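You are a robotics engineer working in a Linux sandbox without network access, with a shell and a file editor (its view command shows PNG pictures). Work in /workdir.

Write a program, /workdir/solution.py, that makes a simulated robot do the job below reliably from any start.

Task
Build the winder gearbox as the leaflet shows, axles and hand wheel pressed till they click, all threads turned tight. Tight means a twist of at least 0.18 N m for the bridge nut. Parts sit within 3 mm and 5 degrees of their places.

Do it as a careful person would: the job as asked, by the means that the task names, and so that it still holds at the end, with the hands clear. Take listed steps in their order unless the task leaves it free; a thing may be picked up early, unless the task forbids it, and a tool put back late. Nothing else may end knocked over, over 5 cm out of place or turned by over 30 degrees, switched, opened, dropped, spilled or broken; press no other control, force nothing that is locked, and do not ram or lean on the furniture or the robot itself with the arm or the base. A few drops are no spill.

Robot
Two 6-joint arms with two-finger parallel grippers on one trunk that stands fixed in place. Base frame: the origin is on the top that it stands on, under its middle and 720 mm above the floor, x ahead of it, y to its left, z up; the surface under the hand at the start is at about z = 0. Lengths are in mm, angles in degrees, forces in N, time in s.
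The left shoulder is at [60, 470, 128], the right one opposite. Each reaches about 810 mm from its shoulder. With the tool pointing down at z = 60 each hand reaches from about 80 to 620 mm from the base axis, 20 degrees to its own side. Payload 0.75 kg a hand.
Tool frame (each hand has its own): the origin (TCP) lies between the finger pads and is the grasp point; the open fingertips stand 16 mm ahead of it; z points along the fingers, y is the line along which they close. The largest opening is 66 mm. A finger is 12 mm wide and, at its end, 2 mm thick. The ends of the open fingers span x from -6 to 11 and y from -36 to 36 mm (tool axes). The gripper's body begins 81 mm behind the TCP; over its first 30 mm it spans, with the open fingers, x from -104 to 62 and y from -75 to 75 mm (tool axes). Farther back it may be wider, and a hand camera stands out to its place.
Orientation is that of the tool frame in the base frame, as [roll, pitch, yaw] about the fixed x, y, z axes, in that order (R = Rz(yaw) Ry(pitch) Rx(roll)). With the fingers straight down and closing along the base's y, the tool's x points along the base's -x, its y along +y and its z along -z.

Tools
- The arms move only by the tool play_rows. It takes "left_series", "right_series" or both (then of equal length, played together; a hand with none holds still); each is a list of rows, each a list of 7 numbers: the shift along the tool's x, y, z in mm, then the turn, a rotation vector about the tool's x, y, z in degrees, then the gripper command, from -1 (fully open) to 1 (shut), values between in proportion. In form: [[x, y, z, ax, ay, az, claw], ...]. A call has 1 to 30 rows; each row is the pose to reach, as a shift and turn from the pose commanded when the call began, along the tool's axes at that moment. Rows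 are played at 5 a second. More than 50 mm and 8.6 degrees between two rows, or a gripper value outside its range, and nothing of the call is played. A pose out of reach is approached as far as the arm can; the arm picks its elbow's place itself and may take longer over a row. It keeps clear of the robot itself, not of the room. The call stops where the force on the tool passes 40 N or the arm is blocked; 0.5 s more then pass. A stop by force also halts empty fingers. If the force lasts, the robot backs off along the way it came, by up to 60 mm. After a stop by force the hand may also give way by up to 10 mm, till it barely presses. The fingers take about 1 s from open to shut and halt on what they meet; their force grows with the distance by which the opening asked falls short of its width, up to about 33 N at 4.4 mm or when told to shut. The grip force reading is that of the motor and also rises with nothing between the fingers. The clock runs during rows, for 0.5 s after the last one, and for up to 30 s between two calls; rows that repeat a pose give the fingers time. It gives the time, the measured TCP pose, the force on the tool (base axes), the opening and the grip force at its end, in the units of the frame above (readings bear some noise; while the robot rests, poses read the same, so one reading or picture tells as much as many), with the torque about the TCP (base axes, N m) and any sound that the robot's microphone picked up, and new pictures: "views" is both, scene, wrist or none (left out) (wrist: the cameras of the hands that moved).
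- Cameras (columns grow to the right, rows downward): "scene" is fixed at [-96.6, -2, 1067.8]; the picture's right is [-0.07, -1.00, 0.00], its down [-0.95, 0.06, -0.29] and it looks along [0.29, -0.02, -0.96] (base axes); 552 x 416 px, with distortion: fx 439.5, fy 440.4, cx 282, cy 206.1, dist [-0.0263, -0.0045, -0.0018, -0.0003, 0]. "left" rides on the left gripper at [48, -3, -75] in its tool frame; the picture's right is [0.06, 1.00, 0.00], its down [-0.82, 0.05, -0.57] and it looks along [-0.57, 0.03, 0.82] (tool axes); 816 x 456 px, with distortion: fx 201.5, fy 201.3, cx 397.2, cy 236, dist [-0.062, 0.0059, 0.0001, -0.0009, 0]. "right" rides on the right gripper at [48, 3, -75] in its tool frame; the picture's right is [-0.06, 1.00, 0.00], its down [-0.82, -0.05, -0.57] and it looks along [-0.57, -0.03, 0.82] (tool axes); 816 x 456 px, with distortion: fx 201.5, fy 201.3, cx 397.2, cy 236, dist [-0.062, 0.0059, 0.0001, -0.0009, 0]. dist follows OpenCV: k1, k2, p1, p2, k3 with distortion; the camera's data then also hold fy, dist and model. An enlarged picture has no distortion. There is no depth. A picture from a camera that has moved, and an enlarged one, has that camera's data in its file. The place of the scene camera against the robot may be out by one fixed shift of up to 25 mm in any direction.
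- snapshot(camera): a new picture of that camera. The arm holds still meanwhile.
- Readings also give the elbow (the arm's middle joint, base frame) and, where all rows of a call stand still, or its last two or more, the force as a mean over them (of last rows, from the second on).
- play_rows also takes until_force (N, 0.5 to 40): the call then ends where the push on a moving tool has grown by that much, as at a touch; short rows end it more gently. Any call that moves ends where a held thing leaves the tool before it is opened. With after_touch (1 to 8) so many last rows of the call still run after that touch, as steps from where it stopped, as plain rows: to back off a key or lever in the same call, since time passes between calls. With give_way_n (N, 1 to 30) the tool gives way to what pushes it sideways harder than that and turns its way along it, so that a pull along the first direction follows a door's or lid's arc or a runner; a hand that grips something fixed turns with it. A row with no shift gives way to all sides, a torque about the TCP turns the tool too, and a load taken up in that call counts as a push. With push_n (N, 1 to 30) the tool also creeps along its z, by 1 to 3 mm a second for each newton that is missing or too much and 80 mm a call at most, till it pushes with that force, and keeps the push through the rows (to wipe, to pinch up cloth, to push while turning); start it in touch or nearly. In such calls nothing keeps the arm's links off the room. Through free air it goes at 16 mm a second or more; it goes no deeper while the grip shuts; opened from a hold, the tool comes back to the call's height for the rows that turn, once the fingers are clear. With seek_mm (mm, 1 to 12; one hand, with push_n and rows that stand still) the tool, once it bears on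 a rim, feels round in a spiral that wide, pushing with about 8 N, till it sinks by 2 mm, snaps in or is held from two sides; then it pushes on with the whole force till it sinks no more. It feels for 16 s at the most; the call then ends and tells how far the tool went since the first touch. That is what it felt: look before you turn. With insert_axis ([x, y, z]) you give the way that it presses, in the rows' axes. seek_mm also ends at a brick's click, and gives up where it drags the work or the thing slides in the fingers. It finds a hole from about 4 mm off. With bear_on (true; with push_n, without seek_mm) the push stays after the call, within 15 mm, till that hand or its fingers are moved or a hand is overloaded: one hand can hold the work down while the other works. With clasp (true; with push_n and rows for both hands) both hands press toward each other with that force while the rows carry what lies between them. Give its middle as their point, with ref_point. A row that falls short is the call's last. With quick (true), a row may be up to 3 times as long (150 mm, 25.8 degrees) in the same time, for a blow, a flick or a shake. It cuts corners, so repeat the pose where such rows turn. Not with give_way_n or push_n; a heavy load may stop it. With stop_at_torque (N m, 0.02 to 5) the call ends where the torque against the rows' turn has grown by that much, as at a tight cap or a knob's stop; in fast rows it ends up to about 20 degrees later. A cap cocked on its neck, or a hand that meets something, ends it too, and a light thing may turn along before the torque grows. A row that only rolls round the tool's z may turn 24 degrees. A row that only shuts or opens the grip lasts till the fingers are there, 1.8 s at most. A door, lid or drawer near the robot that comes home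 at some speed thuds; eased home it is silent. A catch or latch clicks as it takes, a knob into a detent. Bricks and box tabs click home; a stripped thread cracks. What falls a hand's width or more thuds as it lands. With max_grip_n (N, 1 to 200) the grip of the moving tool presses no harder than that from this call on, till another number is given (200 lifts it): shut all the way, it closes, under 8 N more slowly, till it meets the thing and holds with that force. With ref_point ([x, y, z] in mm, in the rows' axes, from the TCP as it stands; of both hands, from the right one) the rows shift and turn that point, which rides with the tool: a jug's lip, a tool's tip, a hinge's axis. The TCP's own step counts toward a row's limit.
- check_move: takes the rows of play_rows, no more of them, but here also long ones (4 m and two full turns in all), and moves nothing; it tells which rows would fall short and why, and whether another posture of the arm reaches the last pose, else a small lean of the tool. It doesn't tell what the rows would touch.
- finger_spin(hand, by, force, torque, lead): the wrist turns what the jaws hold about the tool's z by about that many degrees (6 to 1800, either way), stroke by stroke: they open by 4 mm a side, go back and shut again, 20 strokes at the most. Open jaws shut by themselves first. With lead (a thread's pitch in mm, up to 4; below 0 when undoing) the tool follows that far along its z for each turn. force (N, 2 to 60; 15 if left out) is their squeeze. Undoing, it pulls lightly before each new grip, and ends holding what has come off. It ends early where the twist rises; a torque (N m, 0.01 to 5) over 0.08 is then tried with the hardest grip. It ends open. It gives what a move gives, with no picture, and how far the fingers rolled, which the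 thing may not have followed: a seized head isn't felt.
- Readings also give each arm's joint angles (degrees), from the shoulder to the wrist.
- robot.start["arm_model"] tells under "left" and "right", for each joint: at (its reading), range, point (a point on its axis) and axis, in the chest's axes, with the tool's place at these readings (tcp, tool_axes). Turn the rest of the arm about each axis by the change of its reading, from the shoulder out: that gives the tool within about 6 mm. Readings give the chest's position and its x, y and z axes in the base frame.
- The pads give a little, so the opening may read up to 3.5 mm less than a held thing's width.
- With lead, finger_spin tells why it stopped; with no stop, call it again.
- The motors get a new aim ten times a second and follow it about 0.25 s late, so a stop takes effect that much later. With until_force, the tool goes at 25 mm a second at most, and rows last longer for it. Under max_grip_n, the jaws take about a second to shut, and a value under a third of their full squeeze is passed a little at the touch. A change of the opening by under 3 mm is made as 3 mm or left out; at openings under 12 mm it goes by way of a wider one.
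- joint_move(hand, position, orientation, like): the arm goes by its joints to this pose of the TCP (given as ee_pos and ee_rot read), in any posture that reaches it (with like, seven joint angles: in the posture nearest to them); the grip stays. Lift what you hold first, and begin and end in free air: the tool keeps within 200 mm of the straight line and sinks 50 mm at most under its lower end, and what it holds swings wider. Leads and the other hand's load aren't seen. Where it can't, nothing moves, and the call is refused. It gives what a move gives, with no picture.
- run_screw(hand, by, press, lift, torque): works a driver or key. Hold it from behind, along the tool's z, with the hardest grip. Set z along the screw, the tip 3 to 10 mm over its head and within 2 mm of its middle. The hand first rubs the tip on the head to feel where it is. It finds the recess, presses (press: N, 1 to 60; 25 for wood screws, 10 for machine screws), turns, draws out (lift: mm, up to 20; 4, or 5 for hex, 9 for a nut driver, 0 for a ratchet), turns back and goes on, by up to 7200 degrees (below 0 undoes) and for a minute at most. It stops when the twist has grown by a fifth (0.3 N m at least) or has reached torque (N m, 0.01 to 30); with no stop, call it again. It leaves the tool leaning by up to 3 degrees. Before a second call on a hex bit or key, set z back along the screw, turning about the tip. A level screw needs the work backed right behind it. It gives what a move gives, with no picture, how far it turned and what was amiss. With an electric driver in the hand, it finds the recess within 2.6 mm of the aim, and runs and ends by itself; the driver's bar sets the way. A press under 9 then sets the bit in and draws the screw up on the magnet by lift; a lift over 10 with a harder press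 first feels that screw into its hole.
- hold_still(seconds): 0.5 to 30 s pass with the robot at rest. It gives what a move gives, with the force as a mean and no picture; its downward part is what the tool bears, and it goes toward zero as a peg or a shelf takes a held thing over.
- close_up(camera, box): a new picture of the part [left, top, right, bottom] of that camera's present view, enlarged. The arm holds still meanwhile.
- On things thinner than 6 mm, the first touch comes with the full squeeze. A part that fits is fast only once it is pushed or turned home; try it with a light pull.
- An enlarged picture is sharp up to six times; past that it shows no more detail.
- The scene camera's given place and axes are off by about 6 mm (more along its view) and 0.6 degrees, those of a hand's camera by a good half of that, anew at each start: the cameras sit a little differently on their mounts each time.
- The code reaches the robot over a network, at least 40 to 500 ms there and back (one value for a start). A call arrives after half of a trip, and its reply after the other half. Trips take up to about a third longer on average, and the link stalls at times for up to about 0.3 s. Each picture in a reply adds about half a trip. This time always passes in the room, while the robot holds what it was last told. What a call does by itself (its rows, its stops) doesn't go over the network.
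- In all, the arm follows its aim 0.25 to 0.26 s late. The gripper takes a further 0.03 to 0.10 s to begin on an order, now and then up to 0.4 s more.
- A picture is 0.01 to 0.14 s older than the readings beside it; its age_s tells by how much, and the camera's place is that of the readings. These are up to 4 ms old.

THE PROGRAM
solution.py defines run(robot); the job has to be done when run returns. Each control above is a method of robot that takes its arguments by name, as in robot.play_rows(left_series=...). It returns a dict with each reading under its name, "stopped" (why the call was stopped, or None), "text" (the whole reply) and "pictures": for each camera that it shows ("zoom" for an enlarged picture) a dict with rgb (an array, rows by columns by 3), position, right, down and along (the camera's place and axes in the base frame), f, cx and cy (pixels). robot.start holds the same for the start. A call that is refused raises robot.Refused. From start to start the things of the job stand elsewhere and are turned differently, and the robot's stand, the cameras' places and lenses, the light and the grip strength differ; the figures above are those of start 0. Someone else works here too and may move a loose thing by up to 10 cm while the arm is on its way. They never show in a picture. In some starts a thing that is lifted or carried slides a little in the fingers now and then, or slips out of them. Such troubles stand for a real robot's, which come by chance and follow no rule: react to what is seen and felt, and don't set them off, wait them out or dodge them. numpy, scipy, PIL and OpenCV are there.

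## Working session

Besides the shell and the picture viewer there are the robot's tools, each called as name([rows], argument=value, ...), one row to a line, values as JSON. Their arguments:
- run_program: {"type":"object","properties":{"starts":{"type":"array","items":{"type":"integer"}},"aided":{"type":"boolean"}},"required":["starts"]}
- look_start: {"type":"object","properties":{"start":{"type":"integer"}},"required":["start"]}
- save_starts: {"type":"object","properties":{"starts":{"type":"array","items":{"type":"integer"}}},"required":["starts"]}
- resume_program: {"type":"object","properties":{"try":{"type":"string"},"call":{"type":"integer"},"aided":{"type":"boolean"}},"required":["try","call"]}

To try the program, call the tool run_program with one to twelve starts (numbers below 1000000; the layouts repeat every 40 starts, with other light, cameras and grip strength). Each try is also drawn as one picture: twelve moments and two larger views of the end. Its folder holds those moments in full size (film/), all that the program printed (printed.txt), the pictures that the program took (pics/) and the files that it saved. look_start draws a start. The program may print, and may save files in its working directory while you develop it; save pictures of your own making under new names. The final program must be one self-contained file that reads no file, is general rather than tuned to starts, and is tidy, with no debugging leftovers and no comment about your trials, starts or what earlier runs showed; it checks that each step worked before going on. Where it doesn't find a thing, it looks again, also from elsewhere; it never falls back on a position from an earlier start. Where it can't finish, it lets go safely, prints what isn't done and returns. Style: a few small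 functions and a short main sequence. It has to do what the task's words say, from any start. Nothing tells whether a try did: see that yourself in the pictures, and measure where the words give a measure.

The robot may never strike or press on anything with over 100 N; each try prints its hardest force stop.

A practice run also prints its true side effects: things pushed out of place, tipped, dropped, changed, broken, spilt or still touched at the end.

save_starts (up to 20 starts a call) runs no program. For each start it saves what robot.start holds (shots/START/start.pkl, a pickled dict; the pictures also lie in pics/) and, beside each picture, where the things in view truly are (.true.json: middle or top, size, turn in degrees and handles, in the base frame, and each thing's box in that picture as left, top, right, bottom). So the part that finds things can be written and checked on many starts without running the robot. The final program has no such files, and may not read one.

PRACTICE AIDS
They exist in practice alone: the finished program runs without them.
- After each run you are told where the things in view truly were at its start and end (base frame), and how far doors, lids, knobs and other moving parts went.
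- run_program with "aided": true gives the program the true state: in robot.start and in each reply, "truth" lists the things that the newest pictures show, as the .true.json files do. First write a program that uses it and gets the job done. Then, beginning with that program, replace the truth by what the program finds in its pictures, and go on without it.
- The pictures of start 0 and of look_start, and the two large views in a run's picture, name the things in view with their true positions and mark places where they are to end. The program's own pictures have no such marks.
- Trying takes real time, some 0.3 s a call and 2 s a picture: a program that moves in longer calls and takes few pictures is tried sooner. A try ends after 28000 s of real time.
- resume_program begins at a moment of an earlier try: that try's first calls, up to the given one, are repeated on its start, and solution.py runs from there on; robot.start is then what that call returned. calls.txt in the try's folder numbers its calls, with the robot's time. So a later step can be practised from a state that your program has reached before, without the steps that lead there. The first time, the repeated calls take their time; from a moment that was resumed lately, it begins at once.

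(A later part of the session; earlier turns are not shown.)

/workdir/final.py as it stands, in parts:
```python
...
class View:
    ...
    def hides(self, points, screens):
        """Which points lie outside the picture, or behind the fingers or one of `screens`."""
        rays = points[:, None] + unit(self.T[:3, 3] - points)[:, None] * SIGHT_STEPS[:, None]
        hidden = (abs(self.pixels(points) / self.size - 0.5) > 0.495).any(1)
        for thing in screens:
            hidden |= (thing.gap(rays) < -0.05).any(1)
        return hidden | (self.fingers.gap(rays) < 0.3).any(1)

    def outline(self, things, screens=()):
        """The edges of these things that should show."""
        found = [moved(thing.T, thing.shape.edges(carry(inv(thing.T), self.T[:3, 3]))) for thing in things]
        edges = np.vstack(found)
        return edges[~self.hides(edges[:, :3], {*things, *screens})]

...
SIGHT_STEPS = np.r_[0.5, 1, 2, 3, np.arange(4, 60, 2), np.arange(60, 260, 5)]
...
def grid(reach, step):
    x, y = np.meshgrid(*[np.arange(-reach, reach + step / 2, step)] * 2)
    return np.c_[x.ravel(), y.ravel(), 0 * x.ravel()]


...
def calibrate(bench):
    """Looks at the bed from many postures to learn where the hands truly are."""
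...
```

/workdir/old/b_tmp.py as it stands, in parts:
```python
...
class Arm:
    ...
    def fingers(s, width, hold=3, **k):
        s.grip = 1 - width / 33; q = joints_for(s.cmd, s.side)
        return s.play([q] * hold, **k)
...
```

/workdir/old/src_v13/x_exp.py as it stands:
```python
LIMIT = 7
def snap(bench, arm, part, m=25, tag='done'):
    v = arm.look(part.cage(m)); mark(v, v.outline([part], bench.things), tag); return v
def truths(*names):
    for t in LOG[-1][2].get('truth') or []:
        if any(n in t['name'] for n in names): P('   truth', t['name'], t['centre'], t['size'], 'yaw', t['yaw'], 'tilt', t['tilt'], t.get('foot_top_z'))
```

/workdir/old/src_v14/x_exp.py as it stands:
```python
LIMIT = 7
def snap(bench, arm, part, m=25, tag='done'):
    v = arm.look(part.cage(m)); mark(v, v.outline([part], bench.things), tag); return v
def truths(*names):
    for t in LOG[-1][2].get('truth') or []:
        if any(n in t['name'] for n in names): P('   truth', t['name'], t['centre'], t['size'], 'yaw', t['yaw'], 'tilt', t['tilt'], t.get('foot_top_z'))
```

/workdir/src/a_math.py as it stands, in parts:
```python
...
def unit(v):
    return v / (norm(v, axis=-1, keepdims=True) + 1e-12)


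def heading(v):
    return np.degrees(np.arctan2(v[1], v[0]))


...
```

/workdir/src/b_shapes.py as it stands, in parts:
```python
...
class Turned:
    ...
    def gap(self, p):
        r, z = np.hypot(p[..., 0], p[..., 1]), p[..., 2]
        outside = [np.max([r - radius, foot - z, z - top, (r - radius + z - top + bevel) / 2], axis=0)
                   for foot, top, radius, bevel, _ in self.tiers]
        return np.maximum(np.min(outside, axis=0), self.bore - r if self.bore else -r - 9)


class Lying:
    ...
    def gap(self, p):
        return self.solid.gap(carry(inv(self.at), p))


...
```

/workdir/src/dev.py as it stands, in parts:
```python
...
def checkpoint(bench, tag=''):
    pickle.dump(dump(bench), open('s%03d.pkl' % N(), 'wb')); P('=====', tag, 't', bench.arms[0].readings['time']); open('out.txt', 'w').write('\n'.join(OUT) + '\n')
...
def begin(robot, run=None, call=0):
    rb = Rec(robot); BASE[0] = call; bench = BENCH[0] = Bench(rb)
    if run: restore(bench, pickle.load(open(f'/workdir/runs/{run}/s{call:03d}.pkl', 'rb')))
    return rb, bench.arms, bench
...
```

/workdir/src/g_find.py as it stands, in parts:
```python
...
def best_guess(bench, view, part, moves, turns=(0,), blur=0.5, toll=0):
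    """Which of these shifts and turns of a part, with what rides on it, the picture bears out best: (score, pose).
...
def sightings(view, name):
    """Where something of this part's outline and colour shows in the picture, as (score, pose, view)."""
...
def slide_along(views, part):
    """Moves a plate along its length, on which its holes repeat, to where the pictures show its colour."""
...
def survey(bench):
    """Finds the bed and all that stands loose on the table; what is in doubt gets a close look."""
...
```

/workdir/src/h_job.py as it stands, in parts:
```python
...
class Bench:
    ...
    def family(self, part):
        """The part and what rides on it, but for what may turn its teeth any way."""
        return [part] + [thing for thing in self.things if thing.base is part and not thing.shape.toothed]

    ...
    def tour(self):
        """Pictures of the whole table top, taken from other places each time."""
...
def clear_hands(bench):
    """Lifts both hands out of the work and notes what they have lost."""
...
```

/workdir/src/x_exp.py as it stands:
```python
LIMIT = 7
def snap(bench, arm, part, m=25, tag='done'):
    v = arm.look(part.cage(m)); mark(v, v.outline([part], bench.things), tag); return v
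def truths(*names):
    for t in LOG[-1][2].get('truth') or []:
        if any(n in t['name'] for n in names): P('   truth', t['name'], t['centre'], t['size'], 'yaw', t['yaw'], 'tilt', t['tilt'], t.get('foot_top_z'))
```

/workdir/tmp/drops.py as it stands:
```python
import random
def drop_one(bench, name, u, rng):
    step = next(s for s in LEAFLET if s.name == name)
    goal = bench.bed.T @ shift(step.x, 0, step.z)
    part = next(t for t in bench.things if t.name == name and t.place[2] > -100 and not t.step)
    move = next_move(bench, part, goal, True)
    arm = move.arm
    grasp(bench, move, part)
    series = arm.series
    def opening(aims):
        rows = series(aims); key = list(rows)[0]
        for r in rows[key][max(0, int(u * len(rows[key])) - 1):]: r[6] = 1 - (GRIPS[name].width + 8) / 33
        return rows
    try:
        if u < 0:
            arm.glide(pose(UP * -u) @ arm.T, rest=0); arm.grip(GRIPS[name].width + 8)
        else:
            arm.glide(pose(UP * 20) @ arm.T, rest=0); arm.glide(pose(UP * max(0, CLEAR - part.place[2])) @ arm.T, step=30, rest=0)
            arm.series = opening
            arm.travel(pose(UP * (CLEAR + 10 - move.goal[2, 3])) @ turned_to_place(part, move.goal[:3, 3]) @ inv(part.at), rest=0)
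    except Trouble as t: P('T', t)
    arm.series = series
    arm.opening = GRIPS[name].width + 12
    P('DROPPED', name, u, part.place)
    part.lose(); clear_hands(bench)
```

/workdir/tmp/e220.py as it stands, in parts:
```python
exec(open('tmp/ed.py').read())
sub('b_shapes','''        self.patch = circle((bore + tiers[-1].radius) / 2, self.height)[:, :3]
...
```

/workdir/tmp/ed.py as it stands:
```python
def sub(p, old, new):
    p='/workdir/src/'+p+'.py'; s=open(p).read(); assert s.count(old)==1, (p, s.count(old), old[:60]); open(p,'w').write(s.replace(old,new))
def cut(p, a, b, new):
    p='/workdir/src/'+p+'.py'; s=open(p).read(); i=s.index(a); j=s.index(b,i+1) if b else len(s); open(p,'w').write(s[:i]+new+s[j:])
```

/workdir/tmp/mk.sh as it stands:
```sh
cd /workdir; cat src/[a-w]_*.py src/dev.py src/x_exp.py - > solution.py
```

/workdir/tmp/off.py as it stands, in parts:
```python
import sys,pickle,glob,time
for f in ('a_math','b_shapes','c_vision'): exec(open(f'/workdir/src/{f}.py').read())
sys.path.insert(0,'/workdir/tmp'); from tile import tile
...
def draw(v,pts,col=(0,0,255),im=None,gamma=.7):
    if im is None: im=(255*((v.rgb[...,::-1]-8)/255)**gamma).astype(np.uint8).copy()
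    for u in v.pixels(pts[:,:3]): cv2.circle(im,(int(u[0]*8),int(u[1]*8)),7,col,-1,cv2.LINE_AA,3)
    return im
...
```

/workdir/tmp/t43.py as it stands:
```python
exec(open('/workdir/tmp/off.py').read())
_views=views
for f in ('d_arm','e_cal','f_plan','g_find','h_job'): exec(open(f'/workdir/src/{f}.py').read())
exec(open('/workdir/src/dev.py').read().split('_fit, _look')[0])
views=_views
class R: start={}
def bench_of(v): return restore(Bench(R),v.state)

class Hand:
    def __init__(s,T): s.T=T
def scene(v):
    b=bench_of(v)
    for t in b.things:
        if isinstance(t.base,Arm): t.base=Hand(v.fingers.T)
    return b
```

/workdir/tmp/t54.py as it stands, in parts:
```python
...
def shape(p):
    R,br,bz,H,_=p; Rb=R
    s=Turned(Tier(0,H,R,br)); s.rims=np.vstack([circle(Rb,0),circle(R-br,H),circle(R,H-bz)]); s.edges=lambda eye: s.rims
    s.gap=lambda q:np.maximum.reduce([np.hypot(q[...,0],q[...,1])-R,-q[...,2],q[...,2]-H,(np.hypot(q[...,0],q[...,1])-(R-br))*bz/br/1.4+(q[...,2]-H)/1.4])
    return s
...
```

run_program(starts=[1,2,3,4,5,6], aided=true)

```text
start 1: the program crashed; ended at 457 s after 196 calls; force stops 0; side effects: none; picture: runs/092_start1/film.png
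truly, at the start (base frame, mm): gearbox bed middle [309.0, -28.0, 39.0], turned -91.0 degrees; short spacer middle [239.0, 295.0, 4.0], turned 74.0 degrees; medium spacer middle [159.0, 180.0, 9.0], turned -149.0 degrees; long spacer middle [214.0, 97.0, 13.0], turned 132.0 degrees; input gear middle [205.0, -313.0, 34.0], turned 73.0 degrees; double gear middle [277.0, -288.0, 9.0], turned -77.0 degrees; double gear middle [282.0, -402.0, 9.0], turned 165.0 degrees; double gear middle [137.0, -142.0, 9.0], turned -129.0 degrees; output gear middle [377.0, -245.0, 10.0], turned -63.0 degrees; pillar middle [230.0, -23.0, 24.0], turned -66.0 degrees; pillar middle [400.0, 410.0, 24.0], turned -168.0 degrees; gearbox bridge middle [400.0, -10.0, 15.0], turned -90.0 degrees; gear axle middle [350.0, 314.0, 38.0], turned -72.0 degrees; gear axle middle [362.0, 278.0, 38.0], turned -72.0 degrees; gear axle middle [373.0, 242.0, 38.0], turned -72.0 degrees; gear axle middle [385.0, 206.0, 38.0], turned -72.0 degrees
truly, at the end (base frame, mm): gearbox bed middle [309.0, -28.0, 39.0], turned -91.0 degrees; short spacer middle [239.0, 295.0, 4.0], turned 74.0 degrees; medium spacer middle [204.0, 22.0, 6.0], turned 99.0 degrees; long spacer middle [214.0, 97.0, 13.0], turned 132.0 degrees; input gear middle [242.0, -274.0, 10.0], turned 149.0 degrees; double gear middle [277.0, -286.0, 9.0], turned -76.0 degrees; double gear middle [282.0, -402.0, 9.0], turned 165.0 degrees; double gear middle [137.0, -142.0, 9.0], turned -129.0 degrees; output gear middle [405.0, -206.0, 10.0], turned -139.0 degrees; pillar middle [230.0, -23.0, 24.0], turned -66.0 degrees; pillar middle [403.0, 387.0, 24.0], turned -155.0 degrees; gearbox bridge middle [400.0, -10.0, 15.0], turned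 -90.0 degrees; gear axle middle [336.0, 263.0, 3.0], turned -158.0 degrees; gear axle middle [361.0, 278.0, 38.0], turned -72.0 degrees; gear axle middle [385.0, 206.0, 38.0], turned -72.0 degrees; gear axle middle [397.0, 170.0, 38.0], turned -72.0 degrees
Traceback (most recent call last):
  File "solution.py", line 1969, in run
    if BENCH[0]: checkpoint(BENCH[0], 'end')
                 ~~~~~~~~~~^^^^^^^^^^^^^^^^^
  File "solution.py", line 1935, in checkpoint
    pickle.dump(dump(bench), open('s%03d.pkl' % N(), 'wb')); P('=====', tag, 't', bench.arms[0].readings['time']); open('out.txt', 'w').write('\n'.join(OUT) + '\n')
    ~~~~~~~~~~~^^^^^^^^^^^^^^^^^^^^^^^^^^^^^^^^^^^^^^^^^^^^
_pickle.PicklingError: Can't pickle <class '<run_path>.Arm'>: import of module '<run_path>' failed

start 2: the program crashed; ended at 409 s after 182 calls; force stops 0; side effects: none; picture: runs/092_start2/film.png
truly, at the start (base frame, mm): gearbox bed middle [293.0, 2.0, 39.0], turned -88.0 degrees; short spacer middle [143.0, 88.0, 4.0], turned 172.0 degrees; medium spacer middle [337.0, 250.0, 9.0], turned -164.0 degrees; long spacer middle [358.0, 48.0, 13.0], turned -165.0 degrees; input gear middle [404.0, -299.0, 34.0], turned 55.0 degrees; double gear middle [305.0, -294.0, 9.0], turned 60.0 degrees; double gear middle [208.0, -198.0, 9.0], turned 175.0 degrees; double gear middle [208.0, -375.0, 9.0], turned 162.0 degrees; output gear middle [288.0, -212.0, 10.0], turned 176.0 degrees; pillar middle [322.0, 344.0, 24.0], turned 166.0 degrees; pillar middle [278.0, 315.0, 24.0], turned 29.0 degrees; gearbox bridge middle [400.0, -10.0, 15.0], turned -90.0 degrees; gear axle middle [402.0, 348.0, 38.0], turned -88.0 degrees; gear axle middle [403.0, 310.0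, 38.0], turned -88.0 degrees; gear axle middle [404.0, 272.0, 38.0], turned -88.0 degrees; gear axle middle [405.0, 234.0, 38.0], turned -88.0 degrees
truly, at the end (base frame, mm): gearbox bed middle [293.0, 2.0, 39.0], turned -88.0 degrees; short spacer middle [143.0, 88.0, 4.0], turned 172.0 degrees; medium spacer middle [373.0, 266.0, 11.0], turned 93.0 degrees; long spacer middle [358.0, 48.0, 13.0], turned -165.0 degrees; input gear middle [341.0, -90.0, 21.0], turned 87.0 degrees; double gear middle [314.0, -312.0, 9.0], turned 61.0 degrees; double gear middle [208.0, -198.0, 9.0], turned 175.0 degrees; double gear middle [208.0, -375.0, 9.0], turned 162.0 degrees; output gear middle [287.0, -212.0, 10.0], turned 174.0 degrees; pillar middle [322.0, 344.0, 24.0], turned 166.0 degrees; pillar middle [288.0, 294.0, 24.0], turned 11.0 degrees; gearbox bridge middle [400.0, -10.0, 15.0], turned -90.0 degrees; gear axle middle [307.0, 150.0, 3.0], turned 119.0 degrees; gear axle middle [403.0, 309.0, 38.0], turned -88.0 degrees; gear axle middle [404.0, 271.0, 38.0], turned -88.0 degrees; gear axle middle [405.0, 233.0, 38.0], turned -88.0 degrees
Traceback (most recent call last):
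  File "solution.py", line 1969, in run
    if BENCH[0]: checkpoint(BENCH[0], 'end')
                 ~~~~~~~~~~^^^^^^^^^^^^^^^^^
  File "solution.py", line 1935, in checkpoint
    pickle.dump(dump(bench), open('s%03d.pkl' % N(), 'wb')); P('=====', tag, 't', bench.arms[0].readings['time']); open('out.txt', 'w').write('\n'.join(OUT) + '\n')
    ~~~~~~~~~~~^^^^^^^^^^^^^^^^^^^^^^^^^^^^^^^^^^^^^^^^^^^^
_pickle.PicklingError: Can't pickle <class '<run_path>.Arm'>: import of module '<run_path>' failed

start 3: the program crashed; ended at 386 s after 185 calls; force stops 0; side effects: none; picture: runs/092_start3/film.png
truly, at the start (base frame, mm): gearbox bed middle [180.0, -137.0, 39.0], turned 144.0 degrees; short spacer middle [314.0, 312.0, 4.0], turned -148.0 degrees; medium spacer middle [193.0, 166.0, 9.0], turned -38.0 degrees; long spacer middle [233.0, 15.0, 13.0], turned -120.0 degrees; input gear middle [354.0, -472.0, 34.0], turned -33.0 degrees; double gear middle [368.0, -315.0, 9.0], turned 83.0 degrees; double gear middle [200.0, -486.0, 9.0], turned -140.0 degrees; double gear middle [149.0, -316.0, 9.0], turned -169.0 degrees; output gear middle [371.0, -402.0, 10.0], turned -91.0 degrees; pillar middle [318.0, 351.0, 24.0], turned 94.0 degrees; pillar middle [189.0, 99.0, 24.0], turned 99.0 degrees; gearbox bridge middle [374.0, -105.0, 15.0], turned -100.0 degrees; gear axle middle [374.0, 219.0, 38.0], turned -84.0 degrees; gear axle middle [378.0, 181.0, 38.0], turned -84.0 degrees; gear axle middle [382.0, 143.0, 38.0], turned -84.0 degrees; gear axle middle [385.0, 105.0, 38.0], turned -84.0 degrees
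truly, at the end (base frame, mm): gearbox bed middle [180.0, -137.0, 39.0], turned 144.0 degrees; short spacer middle [314.0, 312.0, 4.0], turned -148.0 degrees; medium spacer middle [193.0, 166.0, 9.0], turned -38.0 degrees; long spacer middle [233.0, 15.0, 13.0], turned -109.0 degrees; input gear middle [303.0, -418.0, 10.0], turned -106.0 degrees; double gear middle [368.0, -315.0, 9.0], turned 83.0 degrees; double gear middle [275.0, -327.0, 24.0], turned -99.0 degrees; double gear middle [149.0, -316.0, 9.0], turned -169.0 degrees; output gear middle [370.0, -402.0, 10.0], turned -87.0 degrees; pillar middle [318.0, 351.0, 24.0], turned 94.0 degrees; pillar middle [249.0, -16.0, 24.0], turned 92.0 degrees; gearbox bridge middle [374.0, -105.0, 15.0], turned -100.0 degrees; gear axle middle [377.0, 229.0, 27.0], turned -16.0 degrees; gear axle middle [378.0, 181.0, 38.0], turned -84.0 degrees; gear axle middle [381.0, 143.0, 38.0], turned -84.0 degrees; gear axle middle [385.0, 105.0, 38.0], turned -84.0 degrees
Traceback (most recent call last):
  File "solution.py", line 1969, in run
    if BENCH[0]: checkpoint(BENCH[0], 'end')
                 ~~~~~~~~~~^^^^^^^^^^^^^^^^^
  File "solution.py", line 1935, in checkpoint
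    pickle.dump(dump(bench), open('s%03d.pkl' % N(), 'wb')); P('=====', tag, 't', bench.arms[0].readings['time']); open('out.txt', 'w').write('\n'.join(OUT) + '\n')
    ~~~~~~~~~~~^^^^^^^^^^^^^^^^^^^^^^^^^^^^^^^^^^^^^^^^^^^^
_pickle.PicklingError: Can't pickle <class '<run_path>.Arm'>: import of module '<run_path>' failed

start 4: the program crashed; ended at 389 s after 181 calls; force stops 0; side effects: none; picture: runs/092_start4/film.png
truly, at the start (base frame, mm): gearbox bed middle [264.0, -7.0, 39.0], turned 86.0 degrees; short spacer middle [219.0, 390.0, 4.0], turned 126.0 degrees; medium spacer middle [195.0, 299.0, 9.0], turned -91.0 degrees; long spacer middle [253.0, 303.0, 13.0], turned -175.0 degrees; input gear middle [340.0, -343.0, 34.0], turned 23.0 degrees; double gear middle [332.0, -265.0, 9.0], turned 64.0 degrees; double gear middle [240.0, -228.0, 9.0], turned -109.0 degrees; double gear middle [127.0, -81.0, 9.0], turned -150.0 degrees; output gear middle [236.0, -463.0, 10.0], turned 57.0 degrees; pillar middle [156.0, 328.0, 24.0], turned -70.0 degrees; pillar middle [134.0, 223.0, 24.0], turned 111.0 degrees; gearbox bridge middle [350.0, 40.0, 15.0], turned -90.0 degrees; gear axle middle [355.0, 391.0, 38.0], turned -90.0 degrees; gear axle middle [355.0, 353.0, 38.0], turned -90.0 degrees; gear axle middle [355.0, 315.0, 38.0], turned -90.0 degrees; gear axle middle [355.0, 277.0, 38.0], turned -90.0 degrees
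truly, at the end (base frame, mm): gearbox bed middle [264.0, -7.0, 39.0], turned 86.0 degrees; short spacer middle [219.0, 390.0, 4.0], turned 126.0 degrees; medium spacer middle [194.0, 297.0, 9.0], turned -92.0 degrees; long spacer middle [253.0, 303.0, 13.0], turned -175.0 degrees; input gear middle [401.0, -330.0, 12.0], turned 60.0 degrees; double gear middle [331.0, -264.0, 9.0], turned 64.0 degrees; double gear middle [230.0, -218.0, 9.0], turned -109.0 degrees; double gear middle [127.0, -81.0, 9.0], turned -150.0 degrees; output gear middle [272.0, -194.0, 10.0], turned 56.0 degrees; pillar middle [156.0, 328.0, 24.0], turned -70.0 degrees; pillar middle [121.0, 124.0, 7.0], turned -73.0 degrees; gearbox bridge middle [350.0, 40.0, 15.0], turned -90.0 degrees; gear axle middle [374.0, 111.0, 3.0], turned -11.0 degrees; gear axle middle [355.0, 353.0, 38.0], turned -90.0 degrees; gear axle middle [355.0, 315.0, 38.0], turned -90.0 degrees; gear axle middle [355.0, 277.0, 38.0], turned -90.0 degrees
Traceback (most recent call last):
  File "solution.py", line 1969, in run
    if BENCH[0]: checkpoint(BENCH[0], 'end')
                 ~~~~~~~~~~^^^^^^^^^^^^^^^^^
  File "solution.py", line 1935, in checkpoint
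    pickle.dump(dump(bench), open('s%03d.pkl' % N(), 'wb')); P('=====', tag, 't', bench.arms[0].readings['time']); open('out.txt', 'w').write('\n'.join(OUT) + '\n')
    ~~~~~~~~~~~^^^^^^^^^^^^^^^^^^^^^^^^^^^^^^^^^^^^^^^^^^^^
_pickle.PicklingError: Can't pickle <class '<run_path>.Arm'>: import of module '<run_path>' failed

start 5: the program crashed; ended at 376 s after 185 calls; force stops 0; side effects: none; picture: runs/092_start5/film.png
truly, at the start (base frame, mm): gearbox bed middle [277.0, 22.0, 39.0], turned -103.0 degrees; short spacer middle [372.0, 398.0, 4.0], turned 58.0 degrees; medium spacer middle [289.0, 392.0, 9.0], turned -62.0 degrees; long spacer middle [310.0, 258.0, 13.0], turned -161.0 degrees; input gear middle [253.0, -177.0, 34.0], turned 6.0 degrees; double gear middle [355.0, -214.0, 9.0], turned -35.0 degrees; double gear middle [182.0, -398.0, 9.0], turned 114.0 degrees; double gear middle [335.0, -438.0, 9.0], turned 144.0 degrees; output gear middle [374.0, -327.0, 10.0], turned -57.0 degrees; pillar middle [257.0, 298.0, 24.0], turned -141.0 degrees; pillar middle [164.0, 362.0, 24.0], turned -23.0 degrees; gearbox bridge middle [389.0, 11.0, 15.0], turned -93.0 degrees; gear axle middle [397.0, 348.0, 38.0], turned -88.0 degrees; gear axle middle [399.0, 310.0, 38.0], turned -88.0 degrees; gear axle middle [400.0, 272.0, 38.0], turned -88.0 degrees; gear axle middle [402.0, 234.0, 38.0], turned -88.0 degrees
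truly, at the end (base frame, mm): gearbox bed middle [277.0, 22.0, 39.0], turned -103.0 degrees; short spacer middle [372.0, 398.0, 4.0], turned 58.0 degrees; medium spacer middle [293.0, 285.0, 9.0], turned -68.0 degrees; long spacer middle [310.0, 258.0, 13.0], turned -161.0 degrees; input gear middle [255.0, -178.0, 34.0], turned 19.0 degrees; double gear middle [355.0, -214.0, 9.0], turned -35.0 degrees; double gear middle [252.0, -309.0, 9.0], turned 151.0 degrees; double gear middle [335.0, -438.0, 9.0], turned 144.0 degrees; output gear middle [414.0, -348.0, 10.0], turned -61.0 degrees; pillar middle [257.0, 298.0, 24.0], turned -141.0 degrees; pillar middle [165.0, 362.0, 24.0], turned -24.0 degrees; gearbox bridge middle [389.0, 11.0, 15.0], turned -93.0 degrees; gear axle middle [398.0, 315.0, 56.0], turned -127.0 degrees; gear axle middle [399.0, 309.0, 38.0], turned -88.0 degrees; gear axle middle [400.0, 272.0, 38.0], turned -88.0 degrees; gear axle middle [402.0, 234.0, 38.0], turned -88.0 degrees
Traceback (most recent call last):
  File "solution.py", line 1969, in run
    if BENCH[0]: checkpoint(BENCH[0], 'end')
                 ~~~~~~~~~~^^^^^^^^^^^^^^^^^
  File "solution.py", line 1935, in checkpoint
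    pickle.dump(dump(bench), open('s%03d.pkl' % N(), 'wb')); P('=====', tag, 't', bench.arms[0].readings['time']); open('out.txt', 'w').write('\n'.join(OUT) + '\n')
    ~~~~~~~~~~~^^^^^^^^^^^^^^^^^^^^^^^^^^^^^^^^^^^^^^^^^^^^
_pickle.PicklingError: Can't pickle <class '<run_path>.Arm'>: import of module '<run_path>' failed

start 6: the program ran to its end; ended at 183 s after 73 calls; force stops 0; side effects: none; picture: runs/092_start6/film.png
truly, at the start (base frame, mm): gearbox bed middle [182.0, 44.0, 39.0], turned 90.0 degrees; short spacer middle [254.0, 415.0, 4.0], turned -62.0 degrees; medium spacer middle [161.0, 308.0, 9.0], turned -86.0 degrees; long spacer middle [261.0, 325.0, 13.0], turned 12.0 degrees; input gear middle [272.0, -405.0, 34.0], turned 12.0 degrees; double gear middle [345.0, -153.0, 9.0], turned -33.0 degrees; double gear middle [200.0, -393.0, 9.0], turned 89.0 degrees; double gear middle [247.0, -231.0, 9.0], turned -128.0 degrees; output gear middle [116.0, -307.0, 10.0], turned -82.0 degrees; pillar middle [329.0, 504.0, 24.0], turned 179.0 degrees; pillar middle [94.0, 250.0, 24.0], turned -64.0 degrees; gearbox bridge middle [350.0, 40.0, 15.0], turned -90.0 degrees; gear axle middle [277.0, 276.0, 38.0], turned -91.0 degrees; gear axle middle [276.0, 238.0, 38.0], turned -91.0 degrees; gear axle middle [275.0, 200.0, 38.0], turned -91.0 degrees; gear axle middle [275.0, 162.0, 38.0], turned -91.0 degrees
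truly, at the end (base frame, mm): gearbox bed middle [182.0, 44.0, 39.0], turned 90.0 degrees; short spacer middle [254.0, 415.0, 4.0], turned -62.0 degrees; medium spacer middle [161.0, 308.0, 9.0], turned -86.0 degrees; long spacer middle [261.0, 325.0, 13.0], turned 12.0 degrees; input gear middle [272.0, -405.0, 34.0], turned 12.0 degrees; double gear middle [345.0, -153.0, 9.0], turned -33.0 degrees; double gear middle [200.0, -393.0, 9.0], turned 89.0 degrees; double gear middle [247.0, -231.0, 9.0], turned -128.0 degrees; output gear middle [116.0, -307.0, 10.0], turned -82.0 degrees; pillar middle [329.0, 504.0, 24.0], turned 179.0 degrees; pillar middle [94.0, 250.0, 24.0], turned -64.0 degrees; gearbox bridge middle [350.0, 40.0, 15.0], turned -90.0 degrees; gear axle middle [277.0, 276.0, 38.0], turned -91.0 degrees; gear axle middle [276.0, 238.0, 38.0], turned -91.0 degrees; gear axle middle [275.0, 200.0, 38.0], turned -91.0 degrees; gear axle middle [275.0, 162.0, 38.0], turned -91.0 degrees
```

```bash
cd /workdir; tail -30 runs/092_start6/out.txt | cut -c1-200; ls runs/092_start1 | grep -v "^m[0-9]"; grep -c . runs/092_start1/out.txt
```

```text
[59] found input gear 0.34 [ 276.26 -404.29    0.  ] 0.00
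[59] found pillar 0.58 [ 96.74 249.08   0.  ] 0.00
[59] found pillar 0.57 [330.86 501.97   0.  ] 0.00
[59] found nut 0.53 [267.27  30.59   0.  ] 22.50
[59] found nut 0.46 [299.52 -46.9    0.  ] 7.50
[59] found long spacer 0.65 [263.06 322.42   0.  ] 0.00
[63]   fit settle 193 0.51 [ 0.13 -0.31  0.55 -0.01]
[65]   fit settle 193 0.62 [0.02 0.19 0.36 0.  ]
[65] confirm [264.01 322.9    0.46]
[65] found medium spacer 0.69 [163.15 306.2    0.  ] 0.00
[67]   fit settle 181 0.55 [ 0.35 -0.17  0.12 -0.01]
[69]   fit settle 181 0.56 [ 0.09  0.31  0.16 -0.  ]
[69] confirm [164.37 306.72  -0.4 ]
[69] found short spacer 0.62 [257.51 411.45   0.  ] 0.00
[71]   fit settle 169 0.48 [-0.23 -0.04  0.38 -0.  ]
[73]   fit settle 169 0.59 [ 0.32 -0.28  0.28  0.  ]
[73] confirm [257.14 413.02   0.97]
[73] ===== surveyed t 182.90
[73] Traceback (most recent call last):
  File "solution.py", line 1966, in run
    try: f(robot)
         ~^^^^^^^
  File "solution.py", line 2016, in run
    try: drop_one(bench, name, rng.choice([-30, -70, rng.uniform(0.1, 0.8), rng.uniform(0.1, 0.8), rng.uniform(0.1, 0.8)]), rng)
         ~~~~~~~~^^^^^^^^^^^^^^^^^^^^^^^^^^^^^^^^^^^^^^^^^^^^^^^^^^^^^^^^^^^^^^^^^^^^^^^^^^^^^^^^^^^^^^^^^^^^^^^^^^^^^^^^^^^^^^^
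  File "solution.py", line 1988, in drop_one
    part = next(t for t in bench.things if t.name == name and t.place[2] > -100 and not t.step)
StopIteration

[73] ===== end t 182.90
calls.txt
film
film.png
gl.pkl
out.txt
pics
printed.txt
s085.pkl
s196.pkl
solution.py
45
```

```bash
cd /workdir && head -24 runs/092_start6/out.txt | cut -c1-220; ls runs | grep "start6$\|start46$"; grep found runs/090_start46/out.txt | head -3
```

```text
[5] rings [72.7, -72.7]
[7]   fit find_fingers 124 1.00 [ 0.36 -1.    0.18 -0.13]
[8] rings [72.7]
[10] rings [72.7, -72.7]
[13] rings [72.7]
[15] rings [72.7, -72.7]
[18] rings [72.7, -72.7]
[23]   fit find_fingers 124 0.99 [-0.27  0.19  2.22  0.06]
[24] rings [-72.7, 72.7]
[26] rings [-72.7]
[29] rings [72.7, -72.7]
[31] rings [-72.7, 72.7]
[34] rings [72.7]
[34] calibrated [0.98 0.98 0.93 0.88 0.95 0.94 0.94 0.94 0.89 0.97] [ 1.06 -0.22 -0.11 -3.74 -0.85  3.3 ] [ 0.59 -0.34 -0.04 -1.14 -0.94  3.92] [184.6   42.54   0.     0.     0.    89.71]
[59] bed there 0.86
[59] found rack 0.21 [277.68 206.21   0.  ] 86.90
[59] found rack 0.21 [277.59 206.83   0.  ] 86.90
[59] found rack 0.19 [277.57 206.11   0.  ] 86.60
[59] found rack 0.19 [277.85 206.55   0.  ] 86.60
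[59] found bridge 0.55 [353.06  41.52  12.  ] -90.10
[59] found double gear 0.43 [ 203.73 -393.83    0.  ] 15.00
[59] found double gear 0.36 [ 250.93 -231.73    0.  ] 7.50
[59] found double gear 0.35 [ 348.39 -153.14    0.  ] 11.25
[59] found output gear 0.37 [ 118.71 -307.74    0.  ] 7.50
048_start6
090_start46
092_start6
[59] found rack 0.57 [281.36 199.05   0.  ] 88.70
[59] found bridge 0.62 [355.09  38.26  12.  ] -89.70
[59] found double gear 0.45 [ 204.82 -394.67    0.  ] 15.00
```

View /workdir/runs/092_start6/film.png

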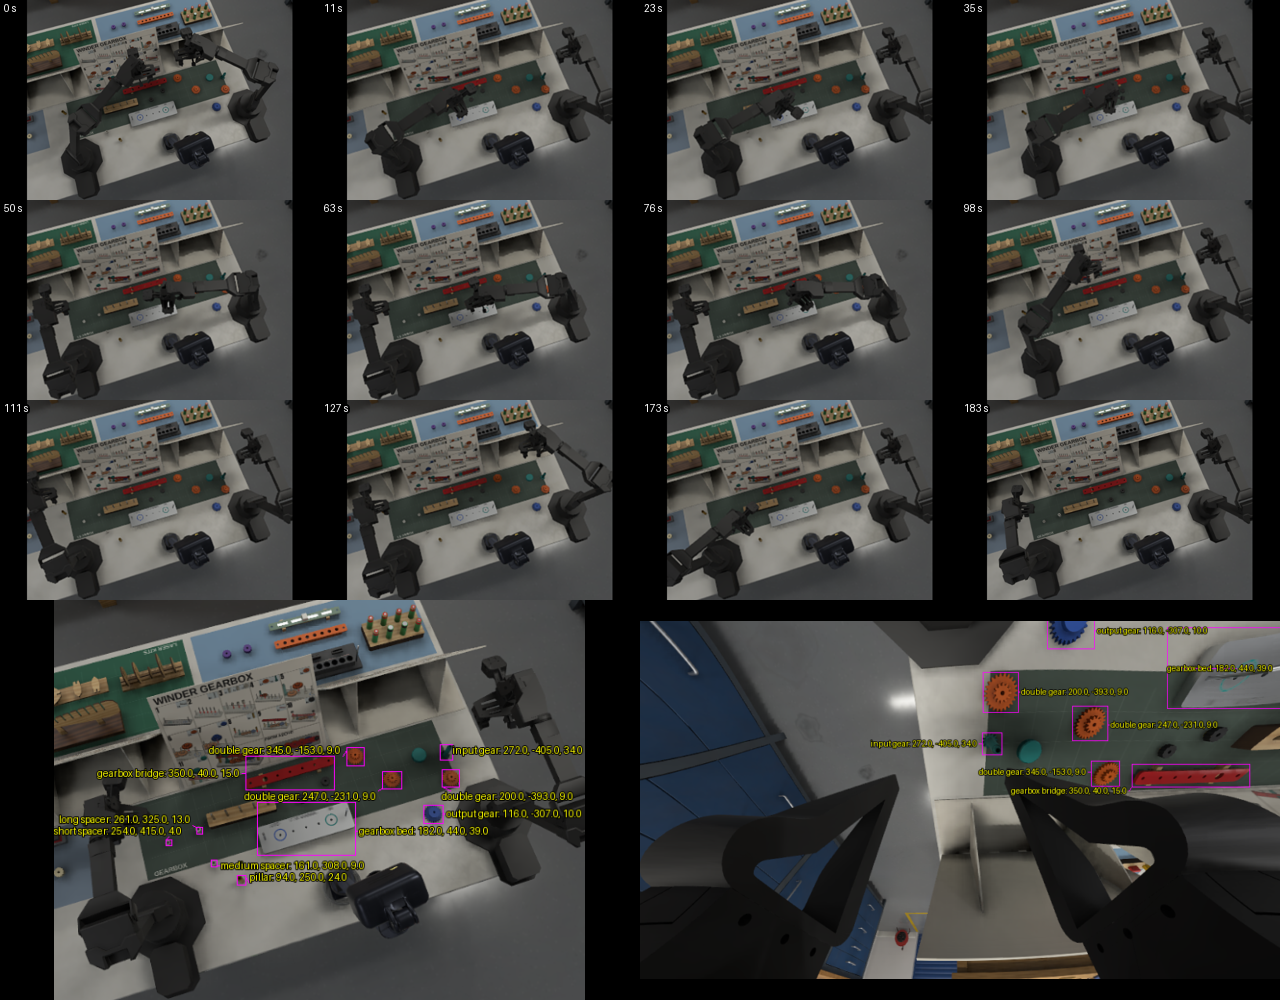

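```bash
cd /workdir && cat > tmp/t150.py <<'EOF'
exec(open('/workdir/tmp/t43.py').read())
def P(*a): print(*a)
V=[v for v in views('092_start6') if v.who=='tour'][-10:]
b=scene(V[-1]); part=b.rack
S=sorted((s for view in V for s in sightings(view,'rack')),key=first,reverse=True)[:6]
for score,T,view in S:
    part.T=T
    print('sighting',round(score,2),T[:3,3],heading(T[:3,0]),view.n)
    part.T = best_guess(b, view, part, grid(24, 2), np.arange(-12, 13, 3), 1.2)[1]
    print('  coarse',part.place,heading(part.T[:3,0]))
    slide_along(V, part)
    print('  slid',part.place)
    view = max(V, key=lambda view: len(view.outline([part])) - norm(view.T[:3, 3] - part.place) / 10)
    s,part.T = best_guess(b, view, part, grid(8, 0.8), part.shape.turns)
    print('  fine',s,part.place,heading(part.T[:3,0]),view.n)
    s,T2 = best_guess(b, view, part, grid(12, 0.8), np.arange(-5,5.1,.7))
    print('  wider',s,T2[:3,3],heading(T2[:3,0]))
cv2.imwrite('tmp/a.png',draw(view,view.outline(b.family(part))))
EOF
python3 tmp/t150.py
```

```text
sighting 0.5 [276.77 198.13   0.  ] 80.0 39
  coarse [276.77 198.13   0.  ] 89.0
  slid [276.79 199.63   0.  ]
  fine 0.20112801507668387 [277.59 206.83   0.  ] 86.9 53
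  wider 0.20918429022112933 [277.59 206.03   0.  ] 86.8
sighting 0.46 [276.37 199.96   0.  ] 80.0 45
  coarse [278.37 197.96   0.  ] 89.0
  slid [278.38 198.46   0.  ]
  fine 0.21662233518494384 [277.58 206.46   0.  ] 86.9 53
  wider 0.2131291127919242 [277.58 206.46   0.  ] 86.8
sighting 0.43 [278.27 199.63   0.  ] 100.0 39
  coarse [276.27 197.63   0.  ] 88.0
  slid [276.35 200.13   0.  ]
  fine 0.19702773195610124 [277.15 206.53   0.  ] 87.3 53
  wider 0.20552430678024344 [277.15 206.53   0.  ] 87.19999999999999
sighting 0.39 [280.87 199.96   0.  ] 100.0 45
  coarse [278.87 197.96   0.  ] 88.0
  slid [278.94 199.96   0.  ]
  fine 0.2176737822842842 [277.34 206.36   0.  ] 87.3 53
  wider 0.2102776093410814 [277.34 206.36   0.  ] 87.19999999999999
sighting 0.39 [265.86 208.63   0.  ] 80.0 43
  coarse [277.86 198.63   0.  ] 89.0
  slid [277.85 198.13   0.  ]
  fine 0.21071123948650503 [277.05 206.13   0.  ] 86.9 53
  wider 0.2067244407277288 [277.05 206.13   0.  ] 86.8
sighting 0.39 [277.93 150.72   0.  ] 80.0 51
  coarse [277.93 166.72   0.  ] 89.0
  slid [278.48 198.21   0.  ]
  fine 0.2135281432082822 [277.68 206.21   0.  ] 86.9 53
  wider 0.2081102952847127 [277.68 206.21   0.  ] 86.8
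```

View /workdir/tmp/a.png

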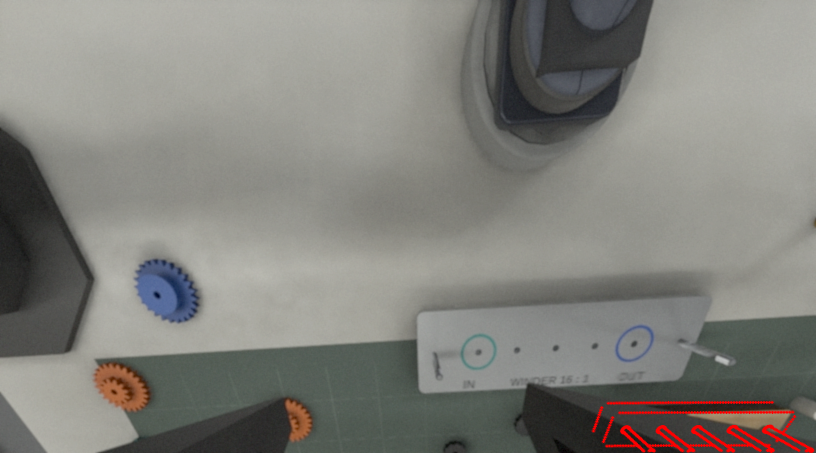

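```bash
cd /workdir && cat > tmp/e221.py <<'EOF'
exec(open('tmp/ed.py').read())
sub('c_vision', '''        rays = points[:, None] + unit(self.T[:3, 3] - points)[:, None] * SIGHT_STEPS[:, None]
''', '''        back = (self.T[:3, 3] - points)[:, None]
        rays = points[:, None] + unit(back) * SIGHT_STEPS[:, None]
        near_rays = rays + unit(back) * np.maximum(norm(back, axis=2, keepdims=True) - 200, 0)
''')
sub('c_vision', "(self.fingers.gap(rays) < 0.3)", "(self.fingers.gap(near_rays) < 0.3)")
EOF
python3 tmp/e221.py && python3 tmp/t150.py | head -12
sed -i 's/    arm.series = series$/    arm.__dict__.pop("series", None)/' tmp/drops.py
cat > tmp/scen1.py <<'EOF'
@guarded
def run(robot):
    rb, arms, bench = begin(robot)
    rng = random.Random(int(robot.start['left_ee_pos'][0] * 1000 + robot.start['right_ee_pos'][1] * 10))
    calibrate(bench); survey(bench)
    checkpoint(bench, 'surveyed')
    for name in ['axle', 'input gear', 'pillar', rng.choice(['long spacer', 'medium spacer', 'short spacer']), 'double gear', 'output gear', 'nut', 'hand wheel']:
        try: drop_one(bench, name, rng.choice([-70, rng.uniform(0.1, 0.8), rng.uniform(0.1, 0.8), rng.uniform(0.1, 0.8)]), rng)
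        except (Trouble, StopIteration) as t: P('TROUBLE', t); clear_hands(bench)
    checkpoint(bench, 'dropped')
    for v in bench.tour(): truths('')
EOF
cat tmp/drops.py tmp/scen1.py | sh tmp/mk.sh
```

```text
sighting 0.5 [276.77 198.13   0.  ] 80.0 39
  coarse [276.77 198.13   0.  ] 89.0
  slid [276.71 194.63   0.  ]
  fine 0.7833190490448183 [278.31 198.63   0.  ] 89.0 45
  wider 0.7820954061093339 [278.31 198.63   0.  ] 88.9
sighting 0.46 [276.37 199.96   0.  ] 80.0 45
  coarse [278.37 197.96   0.  ] 89.0
  slid [278.32 194.97   0.  ]
  fine 0.7857052071900813 [278.32 198.17   0.  ] 89.0 45
  wider 0.7857249671114425 [278.32 198.17   0.  ] 88.9
sighting 0.43 [278.27 199.63   0.  ] 100.0 39
  coarse [276.27 197.63   0.  ] 88.0
```

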